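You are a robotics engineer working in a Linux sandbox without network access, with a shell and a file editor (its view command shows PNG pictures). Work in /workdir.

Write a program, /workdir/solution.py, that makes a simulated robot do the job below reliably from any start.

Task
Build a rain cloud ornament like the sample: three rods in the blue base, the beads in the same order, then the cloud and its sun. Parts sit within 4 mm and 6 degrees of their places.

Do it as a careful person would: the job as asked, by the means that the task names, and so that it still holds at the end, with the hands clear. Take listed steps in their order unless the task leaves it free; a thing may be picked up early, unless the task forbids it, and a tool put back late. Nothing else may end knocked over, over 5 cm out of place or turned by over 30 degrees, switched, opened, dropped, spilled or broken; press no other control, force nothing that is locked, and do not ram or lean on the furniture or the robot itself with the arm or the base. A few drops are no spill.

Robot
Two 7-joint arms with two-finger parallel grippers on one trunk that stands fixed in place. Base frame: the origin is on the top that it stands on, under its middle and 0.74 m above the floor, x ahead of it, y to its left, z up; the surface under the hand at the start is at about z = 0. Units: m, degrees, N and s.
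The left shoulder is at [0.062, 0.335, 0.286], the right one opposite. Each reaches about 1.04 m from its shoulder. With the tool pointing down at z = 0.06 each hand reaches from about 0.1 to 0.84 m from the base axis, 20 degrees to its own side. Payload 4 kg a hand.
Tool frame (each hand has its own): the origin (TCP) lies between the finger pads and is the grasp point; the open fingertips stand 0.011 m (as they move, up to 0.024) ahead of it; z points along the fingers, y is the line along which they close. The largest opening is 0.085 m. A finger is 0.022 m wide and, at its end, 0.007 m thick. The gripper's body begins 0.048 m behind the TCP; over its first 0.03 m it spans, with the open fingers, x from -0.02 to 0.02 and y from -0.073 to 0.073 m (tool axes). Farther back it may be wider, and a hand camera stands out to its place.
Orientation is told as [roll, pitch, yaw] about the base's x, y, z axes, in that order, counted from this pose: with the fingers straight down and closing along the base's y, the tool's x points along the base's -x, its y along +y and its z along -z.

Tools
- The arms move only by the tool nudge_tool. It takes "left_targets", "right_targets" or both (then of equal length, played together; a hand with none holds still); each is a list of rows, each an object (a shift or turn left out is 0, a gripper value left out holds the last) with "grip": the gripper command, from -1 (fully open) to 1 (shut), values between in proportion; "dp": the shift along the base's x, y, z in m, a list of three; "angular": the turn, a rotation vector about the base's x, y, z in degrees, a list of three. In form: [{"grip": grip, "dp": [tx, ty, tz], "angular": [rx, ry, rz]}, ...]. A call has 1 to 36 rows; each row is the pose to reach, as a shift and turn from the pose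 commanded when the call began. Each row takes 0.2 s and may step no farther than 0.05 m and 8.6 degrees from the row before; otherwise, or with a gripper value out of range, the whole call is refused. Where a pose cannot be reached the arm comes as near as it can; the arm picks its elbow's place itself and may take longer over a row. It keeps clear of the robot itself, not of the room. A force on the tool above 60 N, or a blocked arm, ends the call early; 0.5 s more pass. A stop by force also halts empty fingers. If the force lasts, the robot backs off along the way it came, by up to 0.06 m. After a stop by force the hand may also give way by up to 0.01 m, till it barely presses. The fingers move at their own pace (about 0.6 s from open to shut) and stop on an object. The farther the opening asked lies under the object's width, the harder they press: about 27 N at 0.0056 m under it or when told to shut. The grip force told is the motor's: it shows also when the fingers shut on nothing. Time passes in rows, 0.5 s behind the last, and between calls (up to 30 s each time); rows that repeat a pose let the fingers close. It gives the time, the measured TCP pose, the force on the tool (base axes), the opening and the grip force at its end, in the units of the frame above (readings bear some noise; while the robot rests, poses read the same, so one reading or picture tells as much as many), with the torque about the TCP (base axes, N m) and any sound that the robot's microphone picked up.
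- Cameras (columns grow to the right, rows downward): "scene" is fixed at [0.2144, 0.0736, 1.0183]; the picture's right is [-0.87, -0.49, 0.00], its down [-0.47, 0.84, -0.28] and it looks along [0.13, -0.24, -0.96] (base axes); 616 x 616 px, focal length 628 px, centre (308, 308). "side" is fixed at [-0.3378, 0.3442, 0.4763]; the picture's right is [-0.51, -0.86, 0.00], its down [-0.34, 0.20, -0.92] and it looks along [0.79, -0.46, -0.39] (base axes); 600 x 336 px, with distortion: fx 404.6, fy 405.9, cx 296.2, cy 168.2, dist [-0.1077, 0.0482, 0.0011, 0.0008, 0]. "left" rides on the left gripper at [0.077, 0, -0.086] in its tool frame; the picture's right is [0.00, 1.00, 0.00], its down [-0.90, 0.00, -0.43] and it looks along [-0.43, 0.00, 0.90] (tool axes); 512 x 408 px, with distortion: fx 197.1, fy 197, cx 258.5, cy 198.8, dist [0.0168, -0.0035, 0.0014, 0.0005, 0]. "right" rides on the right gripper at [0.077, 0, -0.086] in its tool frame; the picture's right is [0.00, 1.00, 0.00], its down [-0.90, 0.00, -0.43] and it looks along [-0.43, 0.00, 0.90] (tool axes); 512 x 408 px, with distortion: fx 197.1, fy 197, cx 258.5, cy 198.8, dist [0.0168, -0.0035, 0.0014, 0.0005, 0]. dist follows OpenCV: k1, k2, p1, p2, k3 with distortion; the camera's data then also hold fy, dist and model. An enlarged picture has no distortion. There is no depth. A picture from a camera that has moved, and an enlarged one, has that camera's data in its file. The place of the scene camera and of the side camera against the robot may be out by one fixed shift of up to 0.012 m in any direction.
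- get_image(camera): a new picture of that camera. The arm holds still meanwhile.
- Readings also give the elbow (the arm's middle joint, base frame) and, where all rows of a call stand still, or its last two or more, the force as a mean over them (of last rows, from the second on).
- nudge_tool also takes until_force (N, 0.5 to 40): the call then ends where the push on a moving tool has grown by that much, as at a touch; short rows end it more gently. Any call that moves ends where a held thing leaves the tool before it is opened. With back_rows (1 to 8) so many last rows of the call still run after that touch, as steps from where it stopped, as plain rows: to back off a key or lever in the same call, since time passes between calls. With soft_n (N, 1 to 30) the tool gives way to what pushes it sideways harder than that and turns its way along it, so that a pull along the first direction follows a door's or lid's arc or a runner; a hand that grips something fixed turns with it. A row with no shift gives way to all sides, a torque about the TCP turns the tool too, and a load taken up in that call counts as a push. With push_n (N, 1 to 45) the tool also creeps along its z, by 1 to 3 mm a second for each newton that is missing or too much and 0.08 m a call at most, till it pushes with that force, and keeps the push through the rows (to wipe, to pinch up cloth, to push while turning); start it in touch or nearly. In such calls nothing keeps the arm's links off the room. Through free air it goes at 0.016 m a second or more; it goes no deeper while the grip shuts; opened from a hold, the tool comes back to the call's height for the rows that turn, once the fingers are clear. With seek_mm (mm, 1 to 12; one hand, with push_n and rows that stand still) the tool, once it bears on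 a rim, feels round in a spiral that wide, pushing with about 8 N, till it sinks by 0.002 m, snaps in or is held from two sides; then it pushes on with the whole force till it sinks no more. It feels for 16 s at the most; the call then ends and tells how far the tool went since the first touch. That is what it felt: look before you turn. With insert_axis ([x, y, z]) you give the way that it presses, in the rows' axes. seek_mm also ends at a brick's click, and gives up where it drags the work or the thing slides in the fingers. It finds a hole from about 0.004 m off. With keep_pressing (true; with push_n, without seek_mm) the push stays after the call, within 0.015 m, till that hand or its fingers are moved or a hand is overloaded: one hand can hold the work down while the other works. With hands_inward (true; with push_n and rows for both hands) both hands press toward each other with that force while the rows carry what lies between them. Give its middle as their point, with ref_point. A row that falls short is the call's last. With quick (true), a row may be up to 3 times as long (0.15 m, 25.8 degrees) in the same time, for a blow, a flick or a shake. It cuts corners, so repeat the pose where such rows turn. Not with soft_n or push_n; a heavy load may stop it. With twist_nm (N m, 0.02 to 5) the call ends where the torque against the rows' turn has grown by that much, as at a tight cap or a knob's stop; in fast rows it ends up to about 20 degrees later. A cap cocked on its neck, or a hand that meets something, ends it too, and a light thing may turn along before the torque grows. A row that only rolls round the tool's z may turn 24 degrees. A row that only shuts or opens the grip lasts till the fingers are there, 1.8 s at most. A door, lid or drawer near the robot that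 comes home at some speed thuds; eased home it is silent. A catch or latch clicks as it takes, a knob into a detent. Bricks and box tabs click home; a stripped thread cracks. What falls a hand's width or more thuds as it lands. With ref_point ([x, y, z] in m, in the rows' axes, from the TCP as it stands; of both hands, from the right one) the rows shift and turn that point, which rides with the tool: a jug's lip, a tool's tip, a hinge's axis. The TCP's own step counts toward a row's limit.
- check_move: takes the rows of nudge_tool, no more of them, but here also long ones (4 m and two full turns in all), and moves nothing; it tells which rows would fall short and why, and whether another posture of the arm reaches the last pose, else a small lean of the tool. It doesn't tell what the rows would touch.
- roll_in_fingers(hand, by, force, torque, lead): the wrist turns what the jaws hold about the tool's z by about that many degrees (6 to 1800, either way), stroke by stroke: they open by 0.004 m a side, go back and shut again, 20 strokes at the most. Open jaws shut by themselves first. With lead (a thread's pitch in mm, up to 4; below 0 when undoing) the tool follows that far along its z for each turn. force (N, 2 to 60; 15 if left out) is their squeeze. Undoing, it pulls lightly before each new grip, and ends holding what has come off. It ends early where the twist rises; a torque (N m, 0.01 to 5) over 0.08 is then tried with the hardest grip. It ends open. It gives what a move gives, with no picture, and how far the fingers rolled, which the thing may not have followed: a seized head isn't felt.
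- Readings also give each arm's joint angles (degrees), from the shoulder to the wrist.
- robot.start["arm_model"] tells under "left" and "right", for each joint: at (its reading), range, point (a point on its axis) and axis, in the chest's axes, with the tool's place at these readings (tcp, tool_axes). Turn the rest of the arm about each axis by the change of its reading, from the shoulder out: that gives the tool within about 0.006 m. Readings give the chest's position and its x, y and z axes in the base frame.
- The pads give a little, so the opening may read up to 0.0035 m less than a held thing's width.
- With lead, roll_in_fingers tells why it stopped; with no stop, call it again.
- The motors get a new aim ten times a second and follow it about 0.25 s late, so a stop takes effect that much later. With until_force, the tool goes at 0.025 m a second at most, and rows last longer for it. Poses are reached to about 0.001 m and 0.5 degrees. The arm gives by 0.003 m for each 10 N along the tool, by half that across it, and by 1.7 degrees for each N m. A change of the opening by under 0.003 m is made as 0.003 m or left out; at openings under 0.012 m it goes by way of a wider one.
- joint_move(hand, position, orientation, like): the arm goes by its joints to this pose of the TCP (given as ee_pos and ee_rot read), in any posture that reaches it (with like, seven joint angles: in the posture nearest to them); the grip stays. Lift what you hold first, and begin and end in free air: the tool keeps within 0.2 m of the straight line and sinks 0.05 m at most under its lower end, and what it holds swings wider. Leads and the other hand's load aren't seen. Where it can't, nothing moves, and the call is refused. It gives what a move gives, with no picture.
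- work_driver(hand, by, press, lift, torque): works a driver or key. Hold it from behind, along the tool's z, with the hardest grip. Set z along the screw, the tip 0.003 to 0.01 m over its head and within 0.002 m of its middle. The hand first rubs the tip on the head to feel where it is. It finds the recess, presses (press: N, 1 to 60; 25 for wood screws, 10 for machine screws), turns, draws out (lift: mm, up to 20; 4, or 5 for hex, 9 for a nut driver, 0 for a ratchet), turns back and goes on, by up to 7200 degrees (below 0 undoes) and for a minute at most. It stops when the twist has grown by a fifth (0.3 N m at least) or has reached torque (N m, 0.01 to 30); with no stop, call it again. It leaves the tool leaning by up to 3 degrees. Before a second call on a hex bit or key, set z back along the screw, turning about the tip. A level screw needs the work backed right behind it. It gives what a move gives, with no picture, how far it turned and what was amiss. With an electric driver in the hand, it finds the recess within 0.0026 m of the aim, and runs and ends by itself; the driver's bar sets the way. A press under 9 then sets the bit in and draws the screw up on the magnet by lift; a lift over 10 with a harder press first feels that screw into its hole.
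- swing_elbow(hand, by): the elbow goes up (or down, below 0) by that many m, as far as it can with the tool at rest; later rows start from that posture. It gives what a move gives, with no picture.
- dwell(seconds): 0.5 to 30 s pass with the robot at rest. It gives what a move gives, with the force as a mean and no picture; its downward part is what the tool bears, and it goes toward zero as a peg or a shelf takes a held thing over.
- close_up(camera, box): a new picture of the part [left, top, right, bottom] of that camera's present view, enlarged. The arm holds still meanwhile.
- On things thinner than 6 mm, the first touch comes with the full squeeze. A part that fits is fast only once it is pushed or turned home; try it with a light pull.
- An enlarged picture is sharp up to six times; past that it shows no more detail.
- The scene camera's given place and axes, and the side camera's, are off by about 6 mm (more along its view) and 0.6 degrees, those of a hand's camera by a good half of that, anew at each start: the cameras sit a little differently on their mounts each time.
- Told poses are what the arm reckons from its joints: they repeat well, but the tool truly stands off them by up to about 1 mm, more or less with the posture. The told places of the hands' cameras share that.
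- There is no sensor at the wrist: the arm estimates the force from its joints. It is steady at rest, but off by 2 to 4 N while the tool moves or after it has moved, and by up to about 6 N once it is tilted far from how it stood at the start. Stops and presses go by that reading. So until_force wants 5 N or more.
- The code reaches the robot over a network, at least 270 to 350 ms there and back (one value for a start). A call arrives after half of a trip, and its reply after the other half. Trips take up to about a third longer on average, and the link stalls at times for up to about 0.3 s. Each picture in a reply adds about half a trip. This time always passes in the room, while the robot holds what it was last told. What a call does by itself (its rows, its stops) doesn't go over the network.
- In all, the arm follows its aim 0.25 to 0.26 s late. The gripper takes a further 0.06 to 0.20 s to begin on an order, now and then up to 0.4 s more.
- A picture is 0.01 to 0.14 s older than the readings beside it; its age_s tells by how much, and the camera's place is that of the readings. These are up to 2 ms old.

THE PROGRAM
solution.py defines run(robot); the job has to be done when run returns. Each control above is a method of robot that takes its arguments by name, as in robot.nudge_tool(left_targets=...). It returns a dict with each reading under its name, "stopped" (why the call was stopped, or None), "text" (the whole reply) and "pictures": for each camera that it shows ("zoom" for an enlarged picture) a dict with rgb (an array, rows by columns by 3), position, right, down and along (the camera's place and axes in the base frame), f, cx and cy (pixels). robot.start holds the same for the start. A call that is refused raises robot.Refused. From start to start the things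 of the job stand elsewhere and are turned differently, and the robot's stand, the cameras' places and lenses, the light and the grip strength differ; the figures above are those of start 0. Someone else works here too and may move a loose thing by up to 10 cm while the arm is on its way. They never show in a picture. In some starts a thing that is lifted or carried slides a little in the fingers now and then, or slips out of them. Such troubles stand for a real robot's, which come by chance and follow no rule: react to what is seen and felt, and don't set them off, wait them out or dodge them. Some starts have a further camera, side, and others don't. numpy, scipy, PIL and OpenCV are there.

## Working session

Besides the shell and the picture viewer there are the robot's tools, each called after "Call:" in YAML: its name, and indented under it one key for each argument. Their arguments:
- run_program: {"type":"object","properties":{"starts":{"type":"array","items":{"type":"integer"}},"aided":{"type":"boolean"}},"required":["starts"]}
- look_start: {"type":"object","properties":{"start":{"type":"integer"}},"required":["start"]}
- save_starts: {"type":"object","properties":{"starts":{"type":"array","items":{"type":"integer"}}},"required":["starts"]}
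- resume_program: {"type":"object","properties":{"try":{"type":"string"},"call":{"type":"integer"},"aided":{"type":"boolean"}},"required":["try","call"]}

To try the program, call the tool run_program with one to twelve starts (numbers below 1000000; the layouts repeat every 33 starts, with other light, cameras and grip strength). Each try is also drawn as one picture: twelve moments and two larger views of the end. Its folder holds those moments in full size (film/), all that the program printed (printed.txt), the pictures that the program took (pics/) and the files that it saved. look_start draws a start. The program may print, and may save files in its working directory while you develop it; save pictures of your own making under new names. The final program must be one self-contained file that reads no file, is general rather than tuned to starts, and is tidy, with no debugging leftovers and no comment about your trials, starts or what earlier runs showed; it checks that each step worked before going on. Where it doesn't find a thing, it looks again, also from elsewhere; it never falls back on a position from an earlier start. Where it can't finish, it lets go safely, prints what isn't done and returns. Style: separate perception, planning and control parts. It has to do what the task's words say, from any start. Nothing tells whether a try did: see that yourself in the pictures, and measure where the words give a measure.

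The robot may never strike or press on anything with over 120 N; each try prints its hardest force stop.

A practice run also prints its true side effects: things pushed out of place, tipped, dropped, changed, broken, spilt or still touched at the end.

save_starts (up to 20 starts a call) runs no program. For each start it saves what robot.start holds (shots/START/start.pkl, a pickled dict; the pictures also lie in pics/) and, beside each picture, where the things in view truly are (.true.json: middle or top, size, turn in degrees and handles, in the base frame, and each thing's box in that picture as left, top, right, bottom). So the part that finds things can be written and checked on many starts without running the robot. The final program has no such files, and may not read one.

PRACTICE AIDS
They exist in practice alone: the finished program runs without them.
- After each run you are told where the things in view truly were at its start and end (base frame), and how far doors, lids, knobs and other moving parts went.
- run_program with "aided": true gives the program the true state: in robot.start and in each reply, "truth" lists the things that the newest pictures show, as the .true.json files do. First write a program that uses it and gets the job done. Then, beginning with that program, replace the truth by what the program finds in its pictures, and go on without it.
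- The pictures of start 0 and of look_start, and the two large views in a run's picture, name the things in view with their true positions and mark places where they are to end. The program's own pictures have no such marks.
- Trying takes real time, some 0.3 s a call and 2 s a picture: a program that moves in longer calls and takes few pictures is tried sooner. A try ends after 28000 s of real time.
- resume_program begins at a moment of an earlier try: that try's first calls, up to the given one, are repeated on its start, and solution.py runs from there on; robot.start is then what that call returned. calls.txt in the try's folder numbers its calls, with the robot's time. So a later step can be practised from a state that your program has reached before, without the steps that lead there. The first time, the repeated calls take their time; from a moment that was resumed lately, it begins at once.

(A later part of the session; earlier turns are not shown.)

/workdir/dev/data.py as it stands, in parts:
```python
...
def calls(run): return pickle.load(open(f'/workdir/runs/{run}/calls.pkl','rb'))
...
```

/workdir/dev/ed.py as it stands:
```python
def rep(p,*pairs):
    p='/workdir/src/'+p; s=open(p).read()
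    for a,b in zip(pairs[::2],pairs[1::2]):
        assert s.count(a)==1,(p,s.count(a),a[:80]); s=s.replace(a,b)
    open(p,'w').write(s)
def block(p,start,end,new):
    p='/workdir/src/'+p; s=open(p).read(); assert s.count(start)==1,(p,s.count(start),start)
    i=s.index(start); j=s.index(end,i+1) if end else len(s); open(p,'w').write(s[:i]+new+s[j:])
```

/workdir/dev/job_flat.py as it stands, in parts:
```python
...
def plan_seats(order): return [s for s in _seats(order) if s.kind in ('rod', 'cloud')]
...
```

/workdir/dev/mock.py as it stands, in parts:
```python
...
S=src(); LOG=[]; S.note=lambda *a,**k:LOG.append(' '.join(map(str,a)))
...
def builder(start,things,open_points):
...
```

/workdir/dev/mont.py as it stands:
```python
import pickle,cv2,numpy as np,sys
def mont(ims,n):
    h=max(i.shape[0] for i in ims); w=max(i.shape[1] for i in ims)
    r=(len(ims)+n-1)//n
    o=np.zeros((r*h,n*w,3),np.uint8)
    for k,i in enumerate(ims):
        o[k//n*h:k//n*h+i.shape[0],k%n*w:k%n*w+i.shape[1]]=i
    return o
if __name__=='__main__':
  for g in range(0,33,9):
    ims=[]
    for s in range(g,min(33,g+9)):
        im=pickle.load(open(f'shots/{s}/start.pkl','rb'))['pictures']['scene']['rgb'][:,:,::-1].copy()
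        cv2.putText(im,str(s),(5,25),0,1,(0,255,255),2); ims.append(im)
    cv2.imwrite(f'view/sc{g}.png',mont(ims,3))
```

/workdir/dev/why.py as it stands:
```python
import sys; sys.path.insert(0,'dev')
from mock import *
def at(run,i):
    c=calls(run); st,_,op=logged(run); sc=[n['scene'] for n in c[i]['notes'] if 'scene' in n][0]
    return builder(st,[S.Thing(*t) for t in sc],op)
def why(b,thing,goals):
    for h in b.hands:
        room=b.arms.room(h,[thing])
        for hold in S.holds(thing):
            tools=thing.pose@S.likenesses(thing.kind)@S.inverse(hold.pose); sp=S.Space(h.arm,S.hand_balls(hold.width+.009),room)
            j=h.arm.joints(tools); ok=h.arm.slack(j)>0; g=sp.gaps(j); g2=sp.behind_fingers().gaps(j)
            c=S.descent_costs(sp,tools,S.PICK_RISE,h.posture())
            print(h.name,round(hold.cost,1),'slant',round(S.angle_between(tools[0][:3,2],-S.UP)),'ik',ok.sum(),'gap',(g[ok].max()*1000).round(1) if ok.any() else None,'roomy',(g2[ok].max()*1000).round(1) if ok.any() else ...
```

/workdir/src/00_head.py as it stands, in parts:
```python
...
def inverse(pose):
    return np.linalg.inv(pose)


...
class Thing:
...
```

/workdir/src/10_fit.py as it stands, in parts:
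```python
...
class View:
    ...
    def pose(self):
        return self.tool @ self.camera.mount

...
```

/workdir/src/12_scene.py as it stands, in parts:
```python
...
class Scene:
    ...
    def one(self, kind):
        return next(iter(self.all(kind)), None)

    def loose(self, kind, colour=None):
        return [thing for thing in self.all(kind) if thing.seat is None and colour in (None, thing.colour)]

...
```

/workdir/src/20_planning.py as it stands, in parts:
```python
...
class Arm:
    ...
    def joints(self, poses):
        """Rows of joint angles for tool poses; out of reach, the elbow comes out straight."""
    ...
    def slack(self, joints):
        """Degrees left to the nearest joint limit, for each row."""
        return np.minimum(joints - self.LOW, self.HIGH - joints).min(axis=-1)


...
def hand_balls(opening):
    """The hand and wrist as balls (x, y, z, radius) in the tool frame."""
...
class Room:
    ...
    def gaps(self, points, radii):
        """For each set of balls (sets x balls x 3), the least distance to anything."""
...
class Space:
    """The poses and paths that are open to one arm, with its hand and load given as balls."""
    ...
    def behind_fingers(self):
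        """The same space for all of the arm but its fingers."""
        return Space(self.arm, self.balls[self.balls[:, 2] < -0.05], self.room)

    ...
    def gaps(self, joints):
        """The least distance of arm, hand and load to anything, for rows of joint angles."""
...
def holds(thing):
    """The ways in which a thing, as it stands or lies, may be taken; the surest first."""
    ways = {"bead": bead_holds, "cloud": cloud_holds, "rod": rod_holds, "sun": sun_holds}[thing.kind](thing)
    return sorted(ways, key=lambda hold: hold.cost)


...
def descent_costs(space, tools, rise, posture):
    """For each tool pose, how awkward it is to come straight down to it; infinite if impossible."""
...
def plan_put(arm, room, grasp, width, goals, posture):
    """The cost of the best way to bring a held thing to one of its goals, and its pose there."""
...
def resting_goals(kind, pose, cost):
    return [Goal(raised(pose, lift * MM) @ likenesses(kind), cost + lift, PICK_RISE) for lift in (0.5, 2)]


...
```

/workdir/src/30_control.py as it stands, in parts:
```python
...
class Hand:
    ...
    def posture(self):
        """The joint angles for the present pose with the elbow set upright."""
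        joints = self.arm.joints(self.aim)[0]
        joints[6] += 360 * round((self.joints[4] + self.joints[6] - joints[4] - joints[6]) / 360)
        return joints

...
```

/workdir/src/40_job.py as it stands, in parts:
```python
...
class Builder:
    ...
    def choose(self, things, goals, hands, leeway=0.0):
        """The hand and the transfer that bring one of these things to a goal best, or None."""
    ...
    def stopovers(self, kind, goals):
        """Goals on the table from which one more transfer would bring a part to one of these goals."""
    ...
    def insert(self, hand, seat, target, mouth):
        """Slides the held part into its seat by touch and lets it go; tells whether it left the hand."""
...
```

```bash
cd /workdir && sed -n 331,620p src/40_job.py
```

```text
        except Setback as setback:
            return [f"the whole ornament ({setback})"]
        seats = plan_seats(order)
        for number, seat in enumerate(seats):
            trouble = self.fill(seat)
            if trouble:
                return [f"{seat} ({trouble})", *map(str, seats[number + 1:])]
        seats = [seat for seat in seats if seat.kind != "rod"]  # by now the rods show only by what they carry
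        try:
            filled = self.lookout.inspect(seats)
        except Setback as setback:
            return [f"the last check ({setback})"]
        return [f"{seat} (not seen in its place)" for seat in seats if seat not in filled]

    def stand_clear(self):
        for hand in self.hands:
            if hand.load:
                self.put_back(hand)
            self.arms.withdraw(hand, 0.3)

    def fill(self, seat):
        """Brings a part to its seat, whatever goes wrong on the way; else gives the last setback."""
        trouble, spot, unsure = None, None, False
        for _ in range(self.ATTEMPTS):
            try:
                hand = next((hand for hand in self.hands if hand.load), None)
                self.find_base(spot)
                if unsure and not hand and self.lookout.inspect([seat]):
                    return self.record(seat)
                if trouble:
                    self.lookout.search([] if hand or self.scene.loose(seat.kind, seat.colour) else [seat.kind], spot)
                    if not hand and not self.scene.loose(seat.kind, seat.colour):
                        return Setback(f"no {seat} was found")
                    self.find_base(spot)
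                unsure = False
                hand = hand or self.fetch(seat)
                unsure = True
                self.fit(hand, seat)
                pose = self.scene.one("base").pose @ seat.pose
                if self.lookout.shows_seated(seat, hand.view_of(outline_points(seat.kind, pose), 0.015)):
                    return self.record(seat)
                raise Setback(f"the {seat} is not seen in its place")
            except Setback as setback:
                note('SETBACK', setback, scene=[(t.kind, t.pose, t.colour, t.seat) for t in self.scene.things])  # DEV
                trouble, spot = setback, min(self.hands, key=lambda hand: hand.pose[2, 3]).pose[:3, 3] * (1, 1, 0)
                self.recover()
        return trouble

    def record(self, seat):
        self.scene.add(Thing(seat.kind, self.scene.one("base").pose @ seat.pose, seat.colour, seat.pose))

    def recover(self):
        for hand in self.hands:
            if hand.load and not hand.holding():
                hand.load = None
            if hand.pose[2, 3] < 0.2:
                self.arms.withdraw(hand, 0.22)

    def find_base(self, around):
        if not self.scene.one("base"):
            self.lookout.search(["base"], around)
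        base = self.scene.one("base")
        if not base:
            raise Setback("the base was not found")
        if base is not self.oriented_base:
            self.lookout.orient_base(self.front)
            self.oriented_base = base

    def choose(self, things, goals, hands, leeway=0.0):
        """The hand and the transfer that bring one of these things to a goal best, or None."""
        for step in (15, 4):
            options = []
            for hand, thing in itertools.product(hands, things):
                plan = plan_transfer(hand.arm, self.arms.room(hand, [thing], leeway), thing, goals, hand.posture(), step)
                options += [(hand, plan)] if plan else []
            if options:
                return min(options, key=lambda option: option[1].cost + 2 * option[0].pose[2, 3])
        return None

    def fetch(self, seat):
        """Takes a part for a seat in a way that lets it be put there; gives the hand that holds it."""
        for _ in range(6):
            parts = self.scene.loose(seat.kind, seat.colour)
            if not parts:
                raise Setback(f"no {seat} was found")
            parts = [part for part in parts if self.scene.near(part.middle, ["base"], 0.02)] or parts
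            goals = seat.goals(self.scene.one("base").pose)
            choice = self.choose(parts, goals, self.hands)
            if not choice:
                self.rearrange(parts, goals)
            elif self.take(*choice, goals):
                return choice[0]
        raise Setback(f"no {seat} can be taken")

    def stopovers(self, kind, goals):
        """Goals on the table from which one more transfer would bring a part to one of these goals."""
        found, rooms = [], {hand: self.arms.room(hand) for hand in self.hands}
        for pose in free_rests(kind, self.scene.room(), [hand.arm for hand in self.hands]):
            plans = [plan_transfer(hand.arm, room, Thing(kind, pose), goals, hand.posture(),
                                   worst_hold=2.5 if kind == "bead" else np.inf) for hand, room in rooms.items()]
            if any(plans):
                found.append((min(plan.cost for plan in plans if plan), pose))
        found.sort(key=lambda option: option[0])
        standing, lying = ([option for option in found if (option[1][2, 2] > 0.7) == upright] for upright in (True, False))
        return [goal for cost, pose in standing[:3] + lying[:4] for goal in resting_goals(kind, pose, cost - found[0][0])]

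    def bead_stands(self):
        """Goals for a bead on free spots of the table, where it had best be upright."""
        poses = free_rests("bead", self.scene.room(), [hand.arm for hand in self.hands])
        return [goal for pose in poses for goal in resting_goals("bead", pose, 3 - 3 * pose[2, 2])]

    def rearrange(self, parts, goals):
        """Moves one of these parts to where it is fewer transfers from the goals, or else a bead out of the way."""
        for _ in range(2):
            goals = self.stopovers(parts[0].kind, goals)
            if self.shift_to(parts, goals):
                return
        for bead in self.scene.near(parts[0].middle, ["bead"], 0.15):
            if self.shift_to([bead], self.bead_stands()):
                return
        self.scene.forget(parts[0])
        raise Setback(f"the {parts[0]} is out of the hands' reach")

    def shift_to(self, things, goals):
        """Sets about moving one of these things to a goal on the table; tells whether there was a way."""
        choice = self.choose(things, goals, self.hands)
        if choice and self.take(*choice, goals):
            self.set_down(choice[0], goals)
        return bool(choice)

    def take(self, hand, plan, goals):
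        """Looks at a thing from close by and picks it up; tells whether the plan still held."""
        thing, colour, lean = plan.thing, plan.thing.colour, plan.thing.lean
        for _ in range(3):
            note('PLAN', thing, hand.name, round(plan.cost, 1), 'slant', round(angle_between(plan.pick[:3, 2], -UP)), 'open', plan.opening, thing.middle * 1000)  # DEV
            hand.grip(plan.opening)
            self.arms.go_to(hand, raised(plan.pick, PICK_RISE))
            self.lookout.check_around(hand, thing)
            self.lookout.measure(thing, hand.view_of(outline_points(thing.kind, thing.pose), 0.014))
            choice = self.choose([thing], goals, [hand], 0.005)
            if not choice or thing.colour != colour or abs(thing.lean - lean) > 30:
                return False
            plan = choice[1]
            if length(turn_between(hand.aim, plan.pick)) < 8:
                break
        self.scene.forget(thing)
        self.pick_up(hand, plan)
        return True

    def pick_up(self, hand, plan):
        thing, above = plan.thing, raised(plan.pick, PICK_RISE)
        if length(turn_between(hand.aim, above)) >= 8:
            self.arms.go_to(hand, above)
        approach = straight_line(hand.aim, above) + straight_line(above, raised(plan.pick, 0.036), 0.02)
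        free = hand.follow(approach, plan.opening) and hand.feel(raised(plan.pick, 2 * MM * plan.hold.grazing), 4 * MM)
        if free and plan.hold.grazing:
            free = hand.feel(raised(plan.pick, -7 * MM), MM)
        if not free:
            if hand.pose[2, 3] - plan.pick[2, 3] > 2.5 * MM:
                raise Setback(f"the fingers met something on their way to the {thing}")
            advance = fingertip_reach(plan.hold.width) - fingertip_reach(plan.opening)
            hand.move(raised(hand.aim, advance - 0.7 * MM if plan.hold.grazing else MM))
        self.origin = plan.pick @ plan.hold.pose
        felt_floor = plan.hold.grazing and not free and abs(thing.lean - 90) < 2
        grasp = inverse(raised(plan.pick, -0.8 * MM if felt_floor else hand.aim[2, 3] - plan.pick[2, 3])) @ self.origin
        hand.grip(0.0)
        note('grip', hand.opening, (hand.pose - plan.pick)[:3, 3] * 1000)  # DEV
        low, high = (21 * MM, 31 * MM) if thing.kind == "bead" else plan.hold.width + np.array([-4, 2]) * MM
        if not low < hand.opening < high:
            hand.grip(plan.opening)
            raise Setback(f"the fingers did not close on the {thing}")
        hand.load = Thing(thing.kind, grasp, thing.colour)
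        if not hand.move(above, 0.02) or not hand.holding():
            raise Setback(f"the {thing} did not come along")

    def plan_release(self, hand, goals):
        """The pose at which the held thing is best let go."""
        for leeway in (0.0, 0.008):
            room = self.arms.room(hand, leeway=leeway)
            target = plan_put(hand.arm, room, hand.load.pose, hand.opening, goals, hand.posture())[1]
            if target is not None:
                return target
        return None

    def let_go(self, hand, rise):
        hand.grip(hand.opening + RELEASE_GAP)
        hand.load = None
        if abs(hand.aim[2, 1]) > 0.7:  # one finger is under the thing
            hand.move(hand.aim @ shift(z=-0.022), 6 * MM)
        hand.move(raised(hand.aim, rise))

    def set_down(self, hand, goals):
        """Stands the held thing on the table and looks at how it came to rest."""
        target = self.plan_release(hand, goals)
        thing = Thing(hand.load.kind, self.origin if target is None else target, hand.load.colour)
        tool = thing.pose @ inverse(hand.load.pose)
        self.arms.go_to(hand, raised(tool, PICK_RISE))
        if hand.move(raised(tool, 0.036)):
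            hand.feel(tool, 3 * MM)
        self.let_go(hand, PICK_RISE)
        self.scene.add(thing)
        self.lookout.measure(thing, hand.view_of(outline_points(thing.kind, thing.pose), 0.014))

    def put_back(self, hand):
        with contextlib.suppress(Setback):
            self.set_down(hand, self.bead_stands() if hand.load.kind == "bead" else [])

    def peek(self, hand, seat, target):
        """The tool pose near a seat from which the camera sees both the part and where it goes."""
        base = self.scene.one("base").pose
        over = raised(target, (base @ seat.pose - target)[2, 3] + seat.entry + Seat.HOVER) @ inverse(hand.load.pose)
        offsets = np.vstack([(0, 0)] + [circle(0, 0, radius * MM, 12) for radius in (12, 20, 30, 45, 70, 100, 140)])
        poses = np.array([shift(*offset) @ over for offset in offsets])
        joints = hand.arm.joints(poses)
        gaps = self.arms.space(hand, leeway=0.005).gaps(joints)
        hindrance = np.maximum(8 - gaps / MM, 0) / 4 + np.maximum(-2 - hand.arm.slack(joints), 0)
        hindrance[1:] = np.maximum.accumulate(hindrance[1:].reshape(-1, 12)).ravel()
        scores = (3 * hand.would_see(poses, place(base, seat.mouth())) - length(offsets) / 0.08 - hindrance
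                  + 6 * np.minimum(hand.would_see(poses, outline_points("base", base)), 0.6))
        return poses[scores.argmax()]

    def fit(self, hand, seat):
        """Puts the held part in its seat, feeling around for the mouth if it meets a rim."""
        for probe in self.PROBES[:1] if crosswise(hand.load) else self.PROBES:
            target, mouth = self.line_up(hand, seat)
            if self.insert(hand, seat, shift(*probe) @ target, mouth):
                return
        self.give_up(hand, f"the {seat} did not go in")

    def line_up(self, hand, seat):
        """Holds the part over its seat and measures both; gives its pose to be and the mouth's offset."""
        base = self.scene.one("base")
        for attempt in itertools.count():
            target = self.plan_release(hand, seat.goals(base.pose))
            if target is None:
                self.give_up(hand, f"the {seat} can't be brought to its place as it is held")
            pose = self.peek(hand, seat, target)
            if attempt and length(turn_between(hand.aim, pose)) < 8 or attempt == 3:
                break
            self.arms.go_to(hand, raised(pose, self.SAG))
            seen = self.lookout.measure_load(hand)
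            if not hand.holding():
                raise Setback(f"the {seat} slipped out")
            if not seen and seat.kind == "bead":
                self.give_up(hand, f"the {seat} has turned in the fingers")
        self.arms.go_to(hand, pose)
        in_base = inverse(base.pose) @ target
        mouth = self.lookout.measure_mouth(hand, seat)
        return base.pose @ in_base, mouth

    def give_up(self, hand, reason):
        """Puts the held part down, so that it can be taken afresh."""
        self.put_back(hand)
        raise Setback(reason)

    def insert(self, hand, seat, target, mouth):
        """Slides the held part into its seat by touch and lets it go; tells whether it left the hand."""
        lift = target[2, 3] - (self.scene.one("base").pose @ seat.pose)[2, 3]
        grasp = inverse(hand.load.pose)
        entry = mouth @ raised(target, seat.entry - lift) @ grasp
        home = (mouth @ target if seat.kind == "sun" else target) @ grasp
        end = home if seat.kind == "bead" else raised(home, -10 * MM)
        over = raised(entry, max(hand.aim[2, 3] - entry[2, 3], 8 * MM))
        start = raised(hand.aim, over[2, 3] - hand.aim[2, 3])
        free = (hand.follow([start] + straight_line(start, over, 0.015) + [over] + straight_line(over, raised(entry, 5 * MM)))
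                and hand.feel(raised(entry, -6 * MM), 1.5 * MM))
        if free and entry[2, 3] - home[2, 3] > 0.02:
            free = hand.feel(raised(home, 5 * MM), 5 * MM)
        free = free and hand.feel(end, 1.5 * MM)
        if entry[2, 3] - hand.pose[2, 3] > 5 * MM and hand.pose[2, 3] - home[2, 3] > 2.5 * MM and hand.holding():
            free = hand.feel(end, 1.5 * MM, force=18)
        depth = entry[2, 3] - hand.pose[2, 3]
        note('insert', seat, 'lift', round(lift * 1000), 'depth', round(depth * 1000, 1), 'short', round((hand.pose[2, 3] - home[2, 3]) * 1000, 1), free)  # DEV
        if hand.holding() and (depth < min(0.6 * seat.entry, 0.015) or free and seat.kind in ("cloud", "sun")):
            hand.move(raised(hand.aim, max(depth, 0) + Seat.HOVER))
            return False
        self.let_go(hand, max(depth + Seat.HOVER, 0.055))
        return True


def run(robot):
    builder = Builder(robot)
    try:
        left = builder.build()
    finally:
        builder.stand_clear()
    print("Not done: " + ", ".join(left) if left else "The ornament is built.")
```

```bash
cd /workdir && cat /tmp/w4.py; cat dev/data.py | head -80; cat dev/wrap.py; ls runs | tail -30
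```

```text
import sys; sys.path.insert(0,'dev')
from why import *
c=calls('019_start39')
n=[n for x in c[:665] for n in x['notes'] if 'things' in n][-1]
b=builder(c[0]['reply'],[S.Thing(*t) for t in n['things']],n['open'])
cl=b.scene.loose('cloud')[0]; goals=S.plan_seats([['']*3]*3)[-2].goals(b.scene.one('base').pose)
cv2.imwrite('view/a.png',plot(b.scene,extra=S.column_solids(b.hands[0].arm)+S.column_solids(b.hands[1].arm)))
for h in b.hands:
    room=b.arms.room(h,[cl])
    for hold in S.holds(cl):
        t=cl.pose@S.inverse(hold.pose); sp=S.Space(h.arm,S.hand_balls(hold.width+.008),room); g=goals[0].poses[0]@S.inverse(hold.pose)
        if t[2,2]<-.3 and hold.width>.05: print(h.name,round(hold.cost,1),'pick',S.descent_costs(sp,t[None],S.PICK_RISE,h.posture()),'put',h.arm.joints(g)[0].round(),(sp.gaps(h.arm.joints(g))*1000).round(1))
import pickle,glob,os,cv2,sys,numpy as np,importlib.util
sys.path.insert(0,'/workdir/dev')
from mont import mont
np.set_printoptions(precision=2,suppress=True,linewidth=200)
KN={'ornament base':'base','raindrop bead':'bead','brass rod':'rod','plywood cloud':'cloud','plywood sun':'sun','sample ornament':'sample','rod holder':'holder','bead board':'board'}
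def pics(run,tags=None):
    d=f'/workdir/runs/{run}'; c=pickle.load(open(d+'/calls.pkl','rb'))
    fs=sorted((f for f in glob.glob(d+'/pics/*.png') if not os.path.basename(f).startswith('000')),key=lambda f:int(os.path.basename(f).split('_')[0]))
    out=[]; k=0
    for i,x in enumerate(c[1:],1):
        for name,p in x['reply'].get('pictures',{}).items():
            n={}
            for m in x['notes']: n.update(m)
            if k<len(fs) and (tags is None or n.get('tag') in tags or i in tags):
                p=dict(p,rgb=cv2.imread(fs[k])[:,:,::-1].copy()); out.append(dict(n,i=i,pic=p,truth=x['reply'].get('truth'),file=fs[k]))
            k+=1
    return out
def sheet(items,n,k=1,name='a'):
    ims=[]
    for e in items:
        im,lab=e if isinstance(e,tuple) else (e['pic']['rgb'],f"{e['i']} {e.get('tag','')}")
        im=cv2.resize(np.ascontiguousarray(im[:,:,::-1]),None,fx=k,fy=k,interpolation=cv2.INTER_AREA); cv2.putText(im,lab,(4,14),0,0.45,(0,0,255),1); ims.append(im)
    cv2.imwrite(f'/workdir/view/{name}.png',mont(ims,n))
def src(*names):
    import types
    m=types.ModuleType('S'); sys.modules['S']=m
    for n in names or sorted(glob.glob('/workdir/src/*.py')):
        exec(compile(open(n).read(),n,'exec'),m.__dict__)
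    return m
def overlay(S,view,items,k=1,raw=None):
    im=cv2.resize(np.clip(view.rgb if raw is None else raw,0,255).astype(np.uint8),None,fx=k,fy=k,interpolation=cv2.INTER_CUBIC)
    for shape,pose in items:
        p,d=S.visible_edges(shape,pose,view)
        if not len(p): continue
        px,n,db=S.drawn(view,pose,p,d); m,c=S.nearest_edges(view,px,n,db,2.5)
        for q,mm,cc in zip(px,m,c):
            cv2.circle(im,tuple(int(v) for v in ((q+.5)*k-.5)*8),8,(0,255,0) if cc>.5 and abs(mm)<1.5 else (255,0,0),-1,cv2.LINE_AA,3)
    return im
def tpose(S,t):
    c=t['centre']; return S.shift(c[0],c[1],t['foot_top_z'][0])@S.turn(z=t['yaw'])
def tru(e,kind): return [t for t in e['truth'] if KN[t['name']]==kind]
def refcam(S,s,h):
    x=pickle.load(open('/workdir/dev/mv.pkl','rb'))[s,h]; return S.Camera(S.MOUNT@S.shift(*x[:3]/1000)@S.turn(*x[3:6]),np.zeros(3))
def rect(S,view,pose,u,v,ur,vr,res,step=10,outline=None):
    U,V=np.meshgrid(np.arange(ur[0],ur[1],res),np.arange(vr[1],vr[0],-res))
    im=S.sample_at(view.rgb,view.project(S.place(pose,(U[...,None]*np.array(u)+V[...,None]*np.array(v))/1000))).astype(np.uint8); g=im.copy()
    for a in range(int(np.ceil(ur[0]/step))*step,ur[1],step):
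        x=int(round((a-ur[0])/res)); cv2.line(g,(x,0),(x,9999),(0,255,0),1)
        for i in(im,g): cv2.putText(i,str(a),(x+1,10),0,0.33,(255,0,0),1)
    for a in range(int(np.ceil(vr[0]/step))*step,vr[1],step):
        y=int(round((vr[1]-a)/res)); cv2.line(g,(0,y),(9999,y),(0,255,0),1)
        for i in(im,g): cv2.putText(i,str(a),(1,y-1),0,0.33,(255,0,0),1)
    im=cv2.addWeighted(im,0.78,g,0.22,0)
    if outline is not None:
        for p in outline: cv2.circle(im,(int((p[0]-ur[0])/res*8),int((vr[1]-p[1])/res*8)),8,(255,0,0),-1,cv2.LINE_AA,3)
    return im
def old(run,n):
    import json
    f=glob.glob(f'/workdir/runs/{run}/pics/{n:03d}_*.json')[0]; p=json.load(open(f)); p['rgb']=cv2.imread(f[:-4]+'png')[:,:,::-1].copy(); return p
def calls(run): return pickle.load(open(f'/workdir/runs/{run}/calls.pkl','rb'))
def views(S,run,idx=None):
    c=calls(run); out=[]
    for e in pics(run,idx):
        if 'mount' in e:
            e['view']=S.View(e['pic'],S.Camera(e['mount'],e['cast']),e['opening'],e['tcp']); e['fits']=[n['fit'] for n in c[e['i']]['notes'] if 'fit' in n]; out.append(e)
    return out
def show(S,run,idx,n=3,k=0.8,name='a',plain=False):
    sheet([(overlay(S,e['view'],[] if plain else [(S.SHAPES[a],b) for a,b in e['fits']],1,e['pic']['rgb']),str(e['i'])) for e in views(S,run,idx)],n,k,name)
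def shows(S,pairs,n=3,k=0.8,name='a'):
    sheet([(overlay(S,e['view'],[(S.SHAPES[a],b) for a,b in e['fits']],1,e['pic']['rgb']),f"{run} {e['i']}") for run,idx in pairs for e in views(S,run,idx)],n,k,name)


import pickle as _pickle, time as _time, traceback as _tb
class _Logged:
    def __init__(s, robot):
        s._r, s.start, s.Refused, s.calls, s.clock = robot, robot.start, robot.Refused, [], 0
        s._add('start', {}, robot.start)
    def _add(s, name, args, reply):
        r = dict(reply)
        r['pictures'] = {k: {a: b for a, b in p.items() if a != 'rgb'} for k, p in (reply.get('pictures') or {}).items()}
        s.calls.append(dict(name=name, args=args, reply=r, notes=[])); s.last = reply; s.clock = reply.get('clock', s.clock)
    def __getattr__(s, name):
        def call(**args):
            try: reply = getattr(s._r, name)(**args)
            except s.Refused as e:
                s._add(name, args, {'refused': str(e)}); note('REFUSED', name, str(e)[:300]); raise
            s._add(name, args, reply)
            if reply.get('stopped'): note('stopped', name, reply['stopped'])
            return reply
        return call
_R = None
def note(*a, **data):
    if a:
        with open('notes.txt', 'a') as f: print(f'[{len(_R.calls)-1} t={_R.clock:.0f} cpu={_time.process_time():.0f}]', *a, file=f)
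    if data: _R.calls[-1]['notes'].append(data)
_run = run
def run(robot):
    global _R
    np.set_printoptions(precision=1, suppress=True, linewidth=200)
    _R = _Logged(robot)
    try: _run(_R)
    except Exception: print(_tb.format_exc()[-900:]); note(_tb.format_exc())
    finally: _pickle.dump(_R.calls, open('calls.pkl', 'wb'))
016_start20
016_start21
016_start22
016_start23
016_start24
016_start3
016_start32
016_start7
017_start22
018_start11
018_start12
018_start24
018_start25
018_start26
018_start27
018_start29
018_start31
018_start5
018_start54
019_start33
019_start35
019_start39
019_start42
019_start44
019_start45
020_start0
020_start24
020_start29
020_start6
021_start39
```

```bash
cd /workdir && python /tmp/w4.py; cat dev/why.py
```

```text
left 0.5 pick [0.39] put [-11.  65.   0. 108. -63.  93.  84.] [-131.3]
left 0.5 pick [inf] put [-11.  65.   0. 108. -63.  93. -96.] [-131.3]
left 1.9 pick [1.75] put [-18.  66.   0. 127. -77.  87. 102.] [-147.4]
left 1.9 pick [1.27] put [ -4.  69.   0.  88. -53. 105.  71.] [-172.]
left 1.9 pick [inf] put [  -4.   69.    0.   88.  -53.  105. -109.] [-172.]
left 1.9 pick [4.11] put [-18.  66.   0. 127. -77.  87. -78.] [-147.4]
left 2.0 pick [1.18] put [-11.  62.   0. 110. -64.  94. 173.] [-123.]
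left 3.0 pick [0.95] put [-11.  62.   0. 110. -64.  94.  -7.] [-123.]
left 3.2 pick [inf] put [-21.  76.   0. 145. -93.  93. 130.] [-177.6]
left 3.2 pick [inf] put [  4.  75.  -0.  67. -46. 119.  64.] [-175.3]
left 3.2 pick [inf] put [   4.   75.   -0.   67.  -46.  119. -116.] [-175.3]
left 3.2 pick [inf] put [-21.  76.   0. 145. -93.  93. -50.] [-177.6]
left 3.2 pick [1.01] put [-10.  53.   0. 113. -62.  85. 167.] [-119.1]
left 4.2 pick [1.11] put [-10.  53.   0. 113. -62.  85. -13.] [-119.1]
left 4.2 pick [0.9] put [ -8.  45.   0. 115. -60.  78. 161.] [-106.4]
left 5.2 pick [1.28] put [ -8.  45.   0. 115. -60.  78. -19.] [-106.4]
right 0.5 pick [3.9] put [ 61.  99.   0.   0.  57. 164. -34.] [-13.3]
right 0.5 pick [3.86] put [ 61.  99.   0.   0.  57. 164. 146.] [-13.3]
right 1.9 pick [1.82] put [ 68.  99.   0.   0.  72. 152. -20.] [-7.5]
right 1.9 pick [1.7] put [ 53.  99.   0.   0.   6. 171. -84.] [-33.5]
right 1.9 pick [inf] put [ 53.  99.   0.   0.   6. 171.  96.] [-33.5]
right 1.9 pick [2.26] put [ 68.  99.   0.   0.  72. 152. 160.] [-7.5]
right 2.0 pick [inf] put [  61.   98.    0.    0.   60.  165. -121.] [-14.2]
right 3.0 pick [inf] put [ 61.  98.   0.   0.  60. 165.  59.] [-20.5]
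right 3.2 pick [6.86] put [ 75. 100.   0.   0.  78. 140. -16.] [-6.6]
right 3.2 pick [inf] put [  46.   99.    0.    0.  -53.  166. -142.] [-42.]
right 3.2 pick [inf] put [ 46.  99.   0.   0. -53. 166.  38.] [-42.]
right 3.2 pick [inf] put [ 75. 100.   0.   0.  78. 140. 164.] [-6.6]
right 3.2 pick [inf] put [  61.   93.    0.    0.   41.  160. -138.] [-19.8]
right 4.2 pick [inf] put [ 61.  93.   0.   0.  41. 160.  42.] [-19.8]
right 4.2 pick [inf] put [  61.   90.    0.    0.   30.  155. -147.] [-21.8]
right 5.2 pick [inf] put [ 61.  90.   0.   0.  30. 155.  33.] [-21.8]
import sys; sys.path.insert(0,'dev')
from mock import *
def at(run,i):
    c=calls(run); st,_,op=logged(run); sc=[n['scene'] for n in c[i]['notes'] if 'scene' in n][0]
    return builder(st,[S.Thing(*t) for t in sc],op)
def why(b,thing,goals):
    for h in b.hands:
        room=b.arms.room(h,[thing])
        for hold in S.holds(thing):
            tools=thing.pose@S.likenesses(thing.kind)@S.inverse(hold.pose); sp=S.Space(h.arm,S.hand_balls(hold.width+.009),room)
            j=h.arm.joints(tools); ok=h.arm.slack(j)>0; g=sp.gaps(j); g2=sp.behind_fingers().gaps(j)
            c=S.descent_costs(sp,tools,S.PICK_RISE,h.posture())
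            print(h.name,round(hold.cost,1),'slant',round(S.angle_between(tools[0][:3,2],-S.UP)),'ik',ok.sum(),'gap',(g[ok].max()*1000).round(1) if ok.any() else None,'roomy',(g2[ok].max()*1000).round(1) if ok.any() else None,'pick',c.min().round(1),'put',round(S.plan_put(h.arm,room,hold.pose,hold.width,goals,h.posture())[0],1))
```

View /workdir/view/a.png

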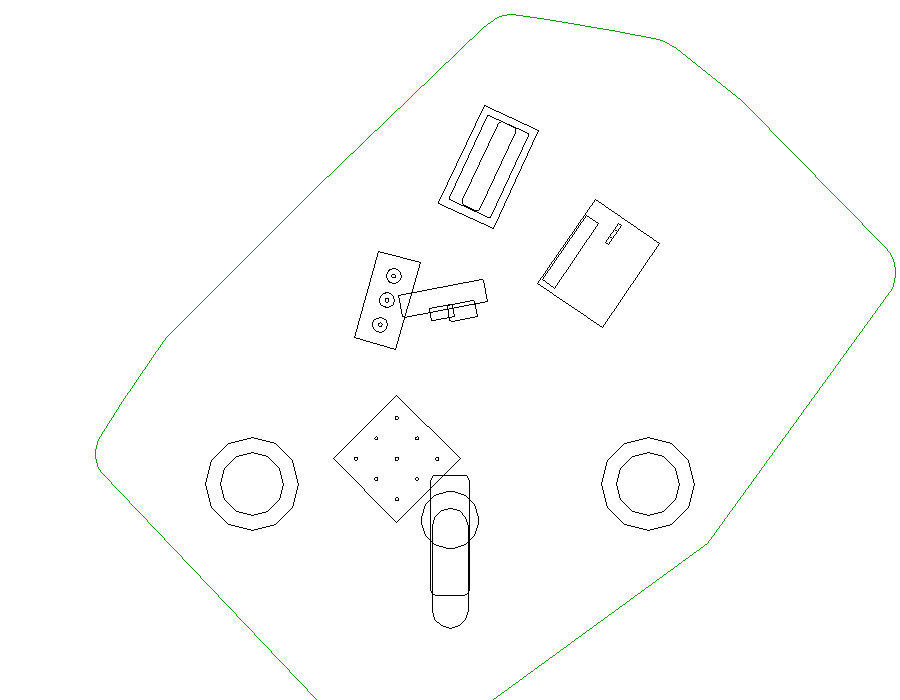

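```bash
cd /workdir && cat > /tmp/w5.py <<'E'
import sys,time; sys.path.insert(0,'dev')
from why import *
c=calls('019_start39')
n=[n for x in c[:665] for n in x['notes'] if 'things' in n][-1]
b=builder(c[0]['reply'],[S.Thing(*t) for t in n['things']],n['open'])
cl=b.scene.loose('cloud')[0]; goals=S.plan_seats([['']*3]*3)[-2].goals(b.scene.one('base').pose)
print(cl.pose)
t=time.time()
for k in range(2):
    goals=b.stopovers('cloud',goals); print('round',k,len(goals),time.time()-t)
    for g in goals[::2]:
        p=g.poses[0]; print('  goal',p[:3,3],'z',p[:3,2],'y',p[:3,1],round(g.cost,1))
        for h in b.hands:
            room=b.arms.room(h,[cl])
            for hold in S.holds(cl):
                tl=cl.pose@S.inverse(hold.pose); sp=S.Space(h.arm,S.hand_balls(min(hold.width+.008,.085)),room); gg=p@S.inverse(hold.pose)
                if np.isfinite(S.descent_costs(sp,tl[None],S.PICK_RISE,h.posture())[0]):
                    j=h.arm.joints(gg)
                    if h.arm.slack(j)[0]>0 and sp.gaps(j)[0]>-.02: print('     ',h.name,round(hold.cost,1),hold.width,j[0].round(),(sp.gaps(j)*1000).round(1),(sp.behind_fingers().gaps(j)*1000).round(1))
    print(b.choose([cl],goals,b.hands))
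E
python /tmp/w5.py
```

```text
[[-0.19  0.07 -0.98  0.39]
 [ 0.96  0.24 -0.16  0.01]
 [ 0.23 -0.97 -0.12  0.03]
 [ 0.    0.    0.    1.  ]]
round 0 14 16.145505905151367
  goal [0.32 0.25 0.  ] z [0. 0. 1.] y [ 0.34 -0.94  0.  ] 0.5
  goal [0.32 0.25 0.  ] z [0. 0. 1.] y [ 0.87 -0.5   0.  ] 0.7
  goal [0.32 0.25 0.  ] z [0. 0. 1.] y [-0.34 -0.94  0.  ] 0.8
  goal [0.3  0.27 0.01] z [ 0.64 -0.77  0.  ] y [-0.  0.  1.] 3.4
  goal [0.29 0.25 0.01] z [ 0.98 -0.17  0.  ] y [-0.  0.  1.] 3.5
  goal [0.29 0.23 0.01] z [0.87 0.5  0.  ] y [-0. -0.  1.] 3.5
  goal [0.35 0.25 0.01] z [-0.98 -0.17  0.  ] y [0. 0. 1.] 3.5
None
round 1 14 46.787468671798706
  goal [0.32 0.25 0.  ] z [0. 0. 1.] y [ 0.34 -0.94  0.  ] 0.5
  goal [0.32 0.25 0.  ] z [0. 0. 1.] y [ 0.87 -0.5   0.  ] 0.7
  goal [0.54 0.1  0.  ] z [0. 0. 1.] y [-0.34 -0.94  0.  ] 1.0
  goal [0.3  0.27 0.01] z [ 0.64 -0.77  0.  ] y [-0.  0.  1.] 3.9
  goal [0.35 0.25 0.01] z [-0.98 -0.17  0.  ] y [0. 0. 1.] 3.9
  goal [0.29 0.25 0.01] z [ 0.98 -0.17  0.  ] y [-0.  0.  1.] 4.2
  goal [0.29 0.23 0.01] z [0.87 0.5  0.  ] y [-0. -0.  1.] 4.2
None
```

```bash
cd /workdir && python - <<'E'
import sys; sys.path.insert(0,'dev')
from ed import *
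rep('src/40_job.py','''        return [goal for cost, pose in standing[:3] + lying[:4] for goal in resting_goals(kind, pose, cost - found[0][0])]
''','''        kept = found if kind in ("cloud", "sun") else standing[:3] + lying[:4]  # a round part needs fewer to choose from
        return [goal for cost, pose in kept for goal in resting_goals(kind, pose, cost - found[0][0])]
''')
E
cat > /tmp/w5.py <<'E'
import sys,time; sys.path.insert(0,'dev')
from why import *
c=calls('019_start39')
n=[n for x in c[:665] for n in x['notes'] if 'things' in n][-1]
b=builder(c[0]['reply'],[S.Thing(*t) for t in n['things']],n['open'])
cl=b.scene.loose('cloud')[0]; goals=S.plan_seats([['']*3]*3)[-2].goals(b.scene.one('base').pose)
t=time.time()
for k in range(2):
    goals=b.stopovers('cloud',goals); print('round',k,len(goals),time.time()-t)
    ch=b.choose([cl],goals,b.hands); print(time.time()-t)
    if ch:
        h,p=ch; print(h.name,p.cost,p.hold.width,p.pick, S.plan_put(h.arm,b.arms.room(h,[cl]),p.hold.pose,p.hold.width,goals,h.posture())); break
E
python /tmp/w5.py
```

```text
round 0 14 16.201863527297974
16.85162901878357
round 1 14 46.29090094566345
46.90013122558594Traceback (most recent call last):
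  File "<stdin>", line 3, in <module>
  File "/workdir/dev/ed.py", line 2, in rep
    p='/workdir/src/'+p; s=open(p).read()
                           ~~~~^^^
FileNotFoundError: [Errno 2] No such file or directory: '/workdir/src/src/40_job.py'
```

```bash
cd /workdir && cat dev/ed.py && python - <<'E'
import sys; sys.path.insert(0,'dev')
from ed import *
rep('40_job.py','''        return [goal for cost, pose in standing[:3] + lying[:4] for goal in resting_goals(kind, pose, cost - found[0][0])]
''','''        kept = found if kind in ("cloud", "sun") else standing[:3] + lying[:4]  # a round part needs fewer to choose from
        return [goal for cost, pose in kept for goal in resting_goals(kind, pose, cost - found[0][0])]
''')
E
python /tmp/w5.py
```

```text
def rep(p,*pairs):
    p='/workdir/src/'+p; s=open(p).read()
    for a,b in zip(pairs[::2],pairs[1::2]):
        assert s.count(a)==1,(p,s.count(a),a[:80]); s=s.replace(a,b)
    open(p,'w').write(s)
def block(p,start,end,new):
    p='/workdir/src/'+p; s=open(p).read(); assert s.count(start)==1,(p,s.count(start),start)
    i=s.index(start); j=s.index(end,i+1) if end else len(s); open(p,'w').write(s[:i]+new+s[j:])
round 0 100 16.163196802139282
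17.8060622215271
round 1 126 75.15431094169617
76.05857706069946
left 11.495384458103405 0.0585 [[ 0.19 -0.98  0.07  0.36]
 [-0.96 -0.16  0.24 -0.01]
 [-0.23 -0.12 -0.97  0.03]
 [ 0.    0.    0.    1.  ]] (np.float64(9.97164697191594), array([[ 0.77, -0.  , -0.64,  0.26],
       [ 0.64,  0.  ,  0.77, -0.03],
       [ 0.  , -1.  ,  0.  ,  0.01],
       [ 0.  ,  0.  ,  0.  ,  1.  ]]))
```

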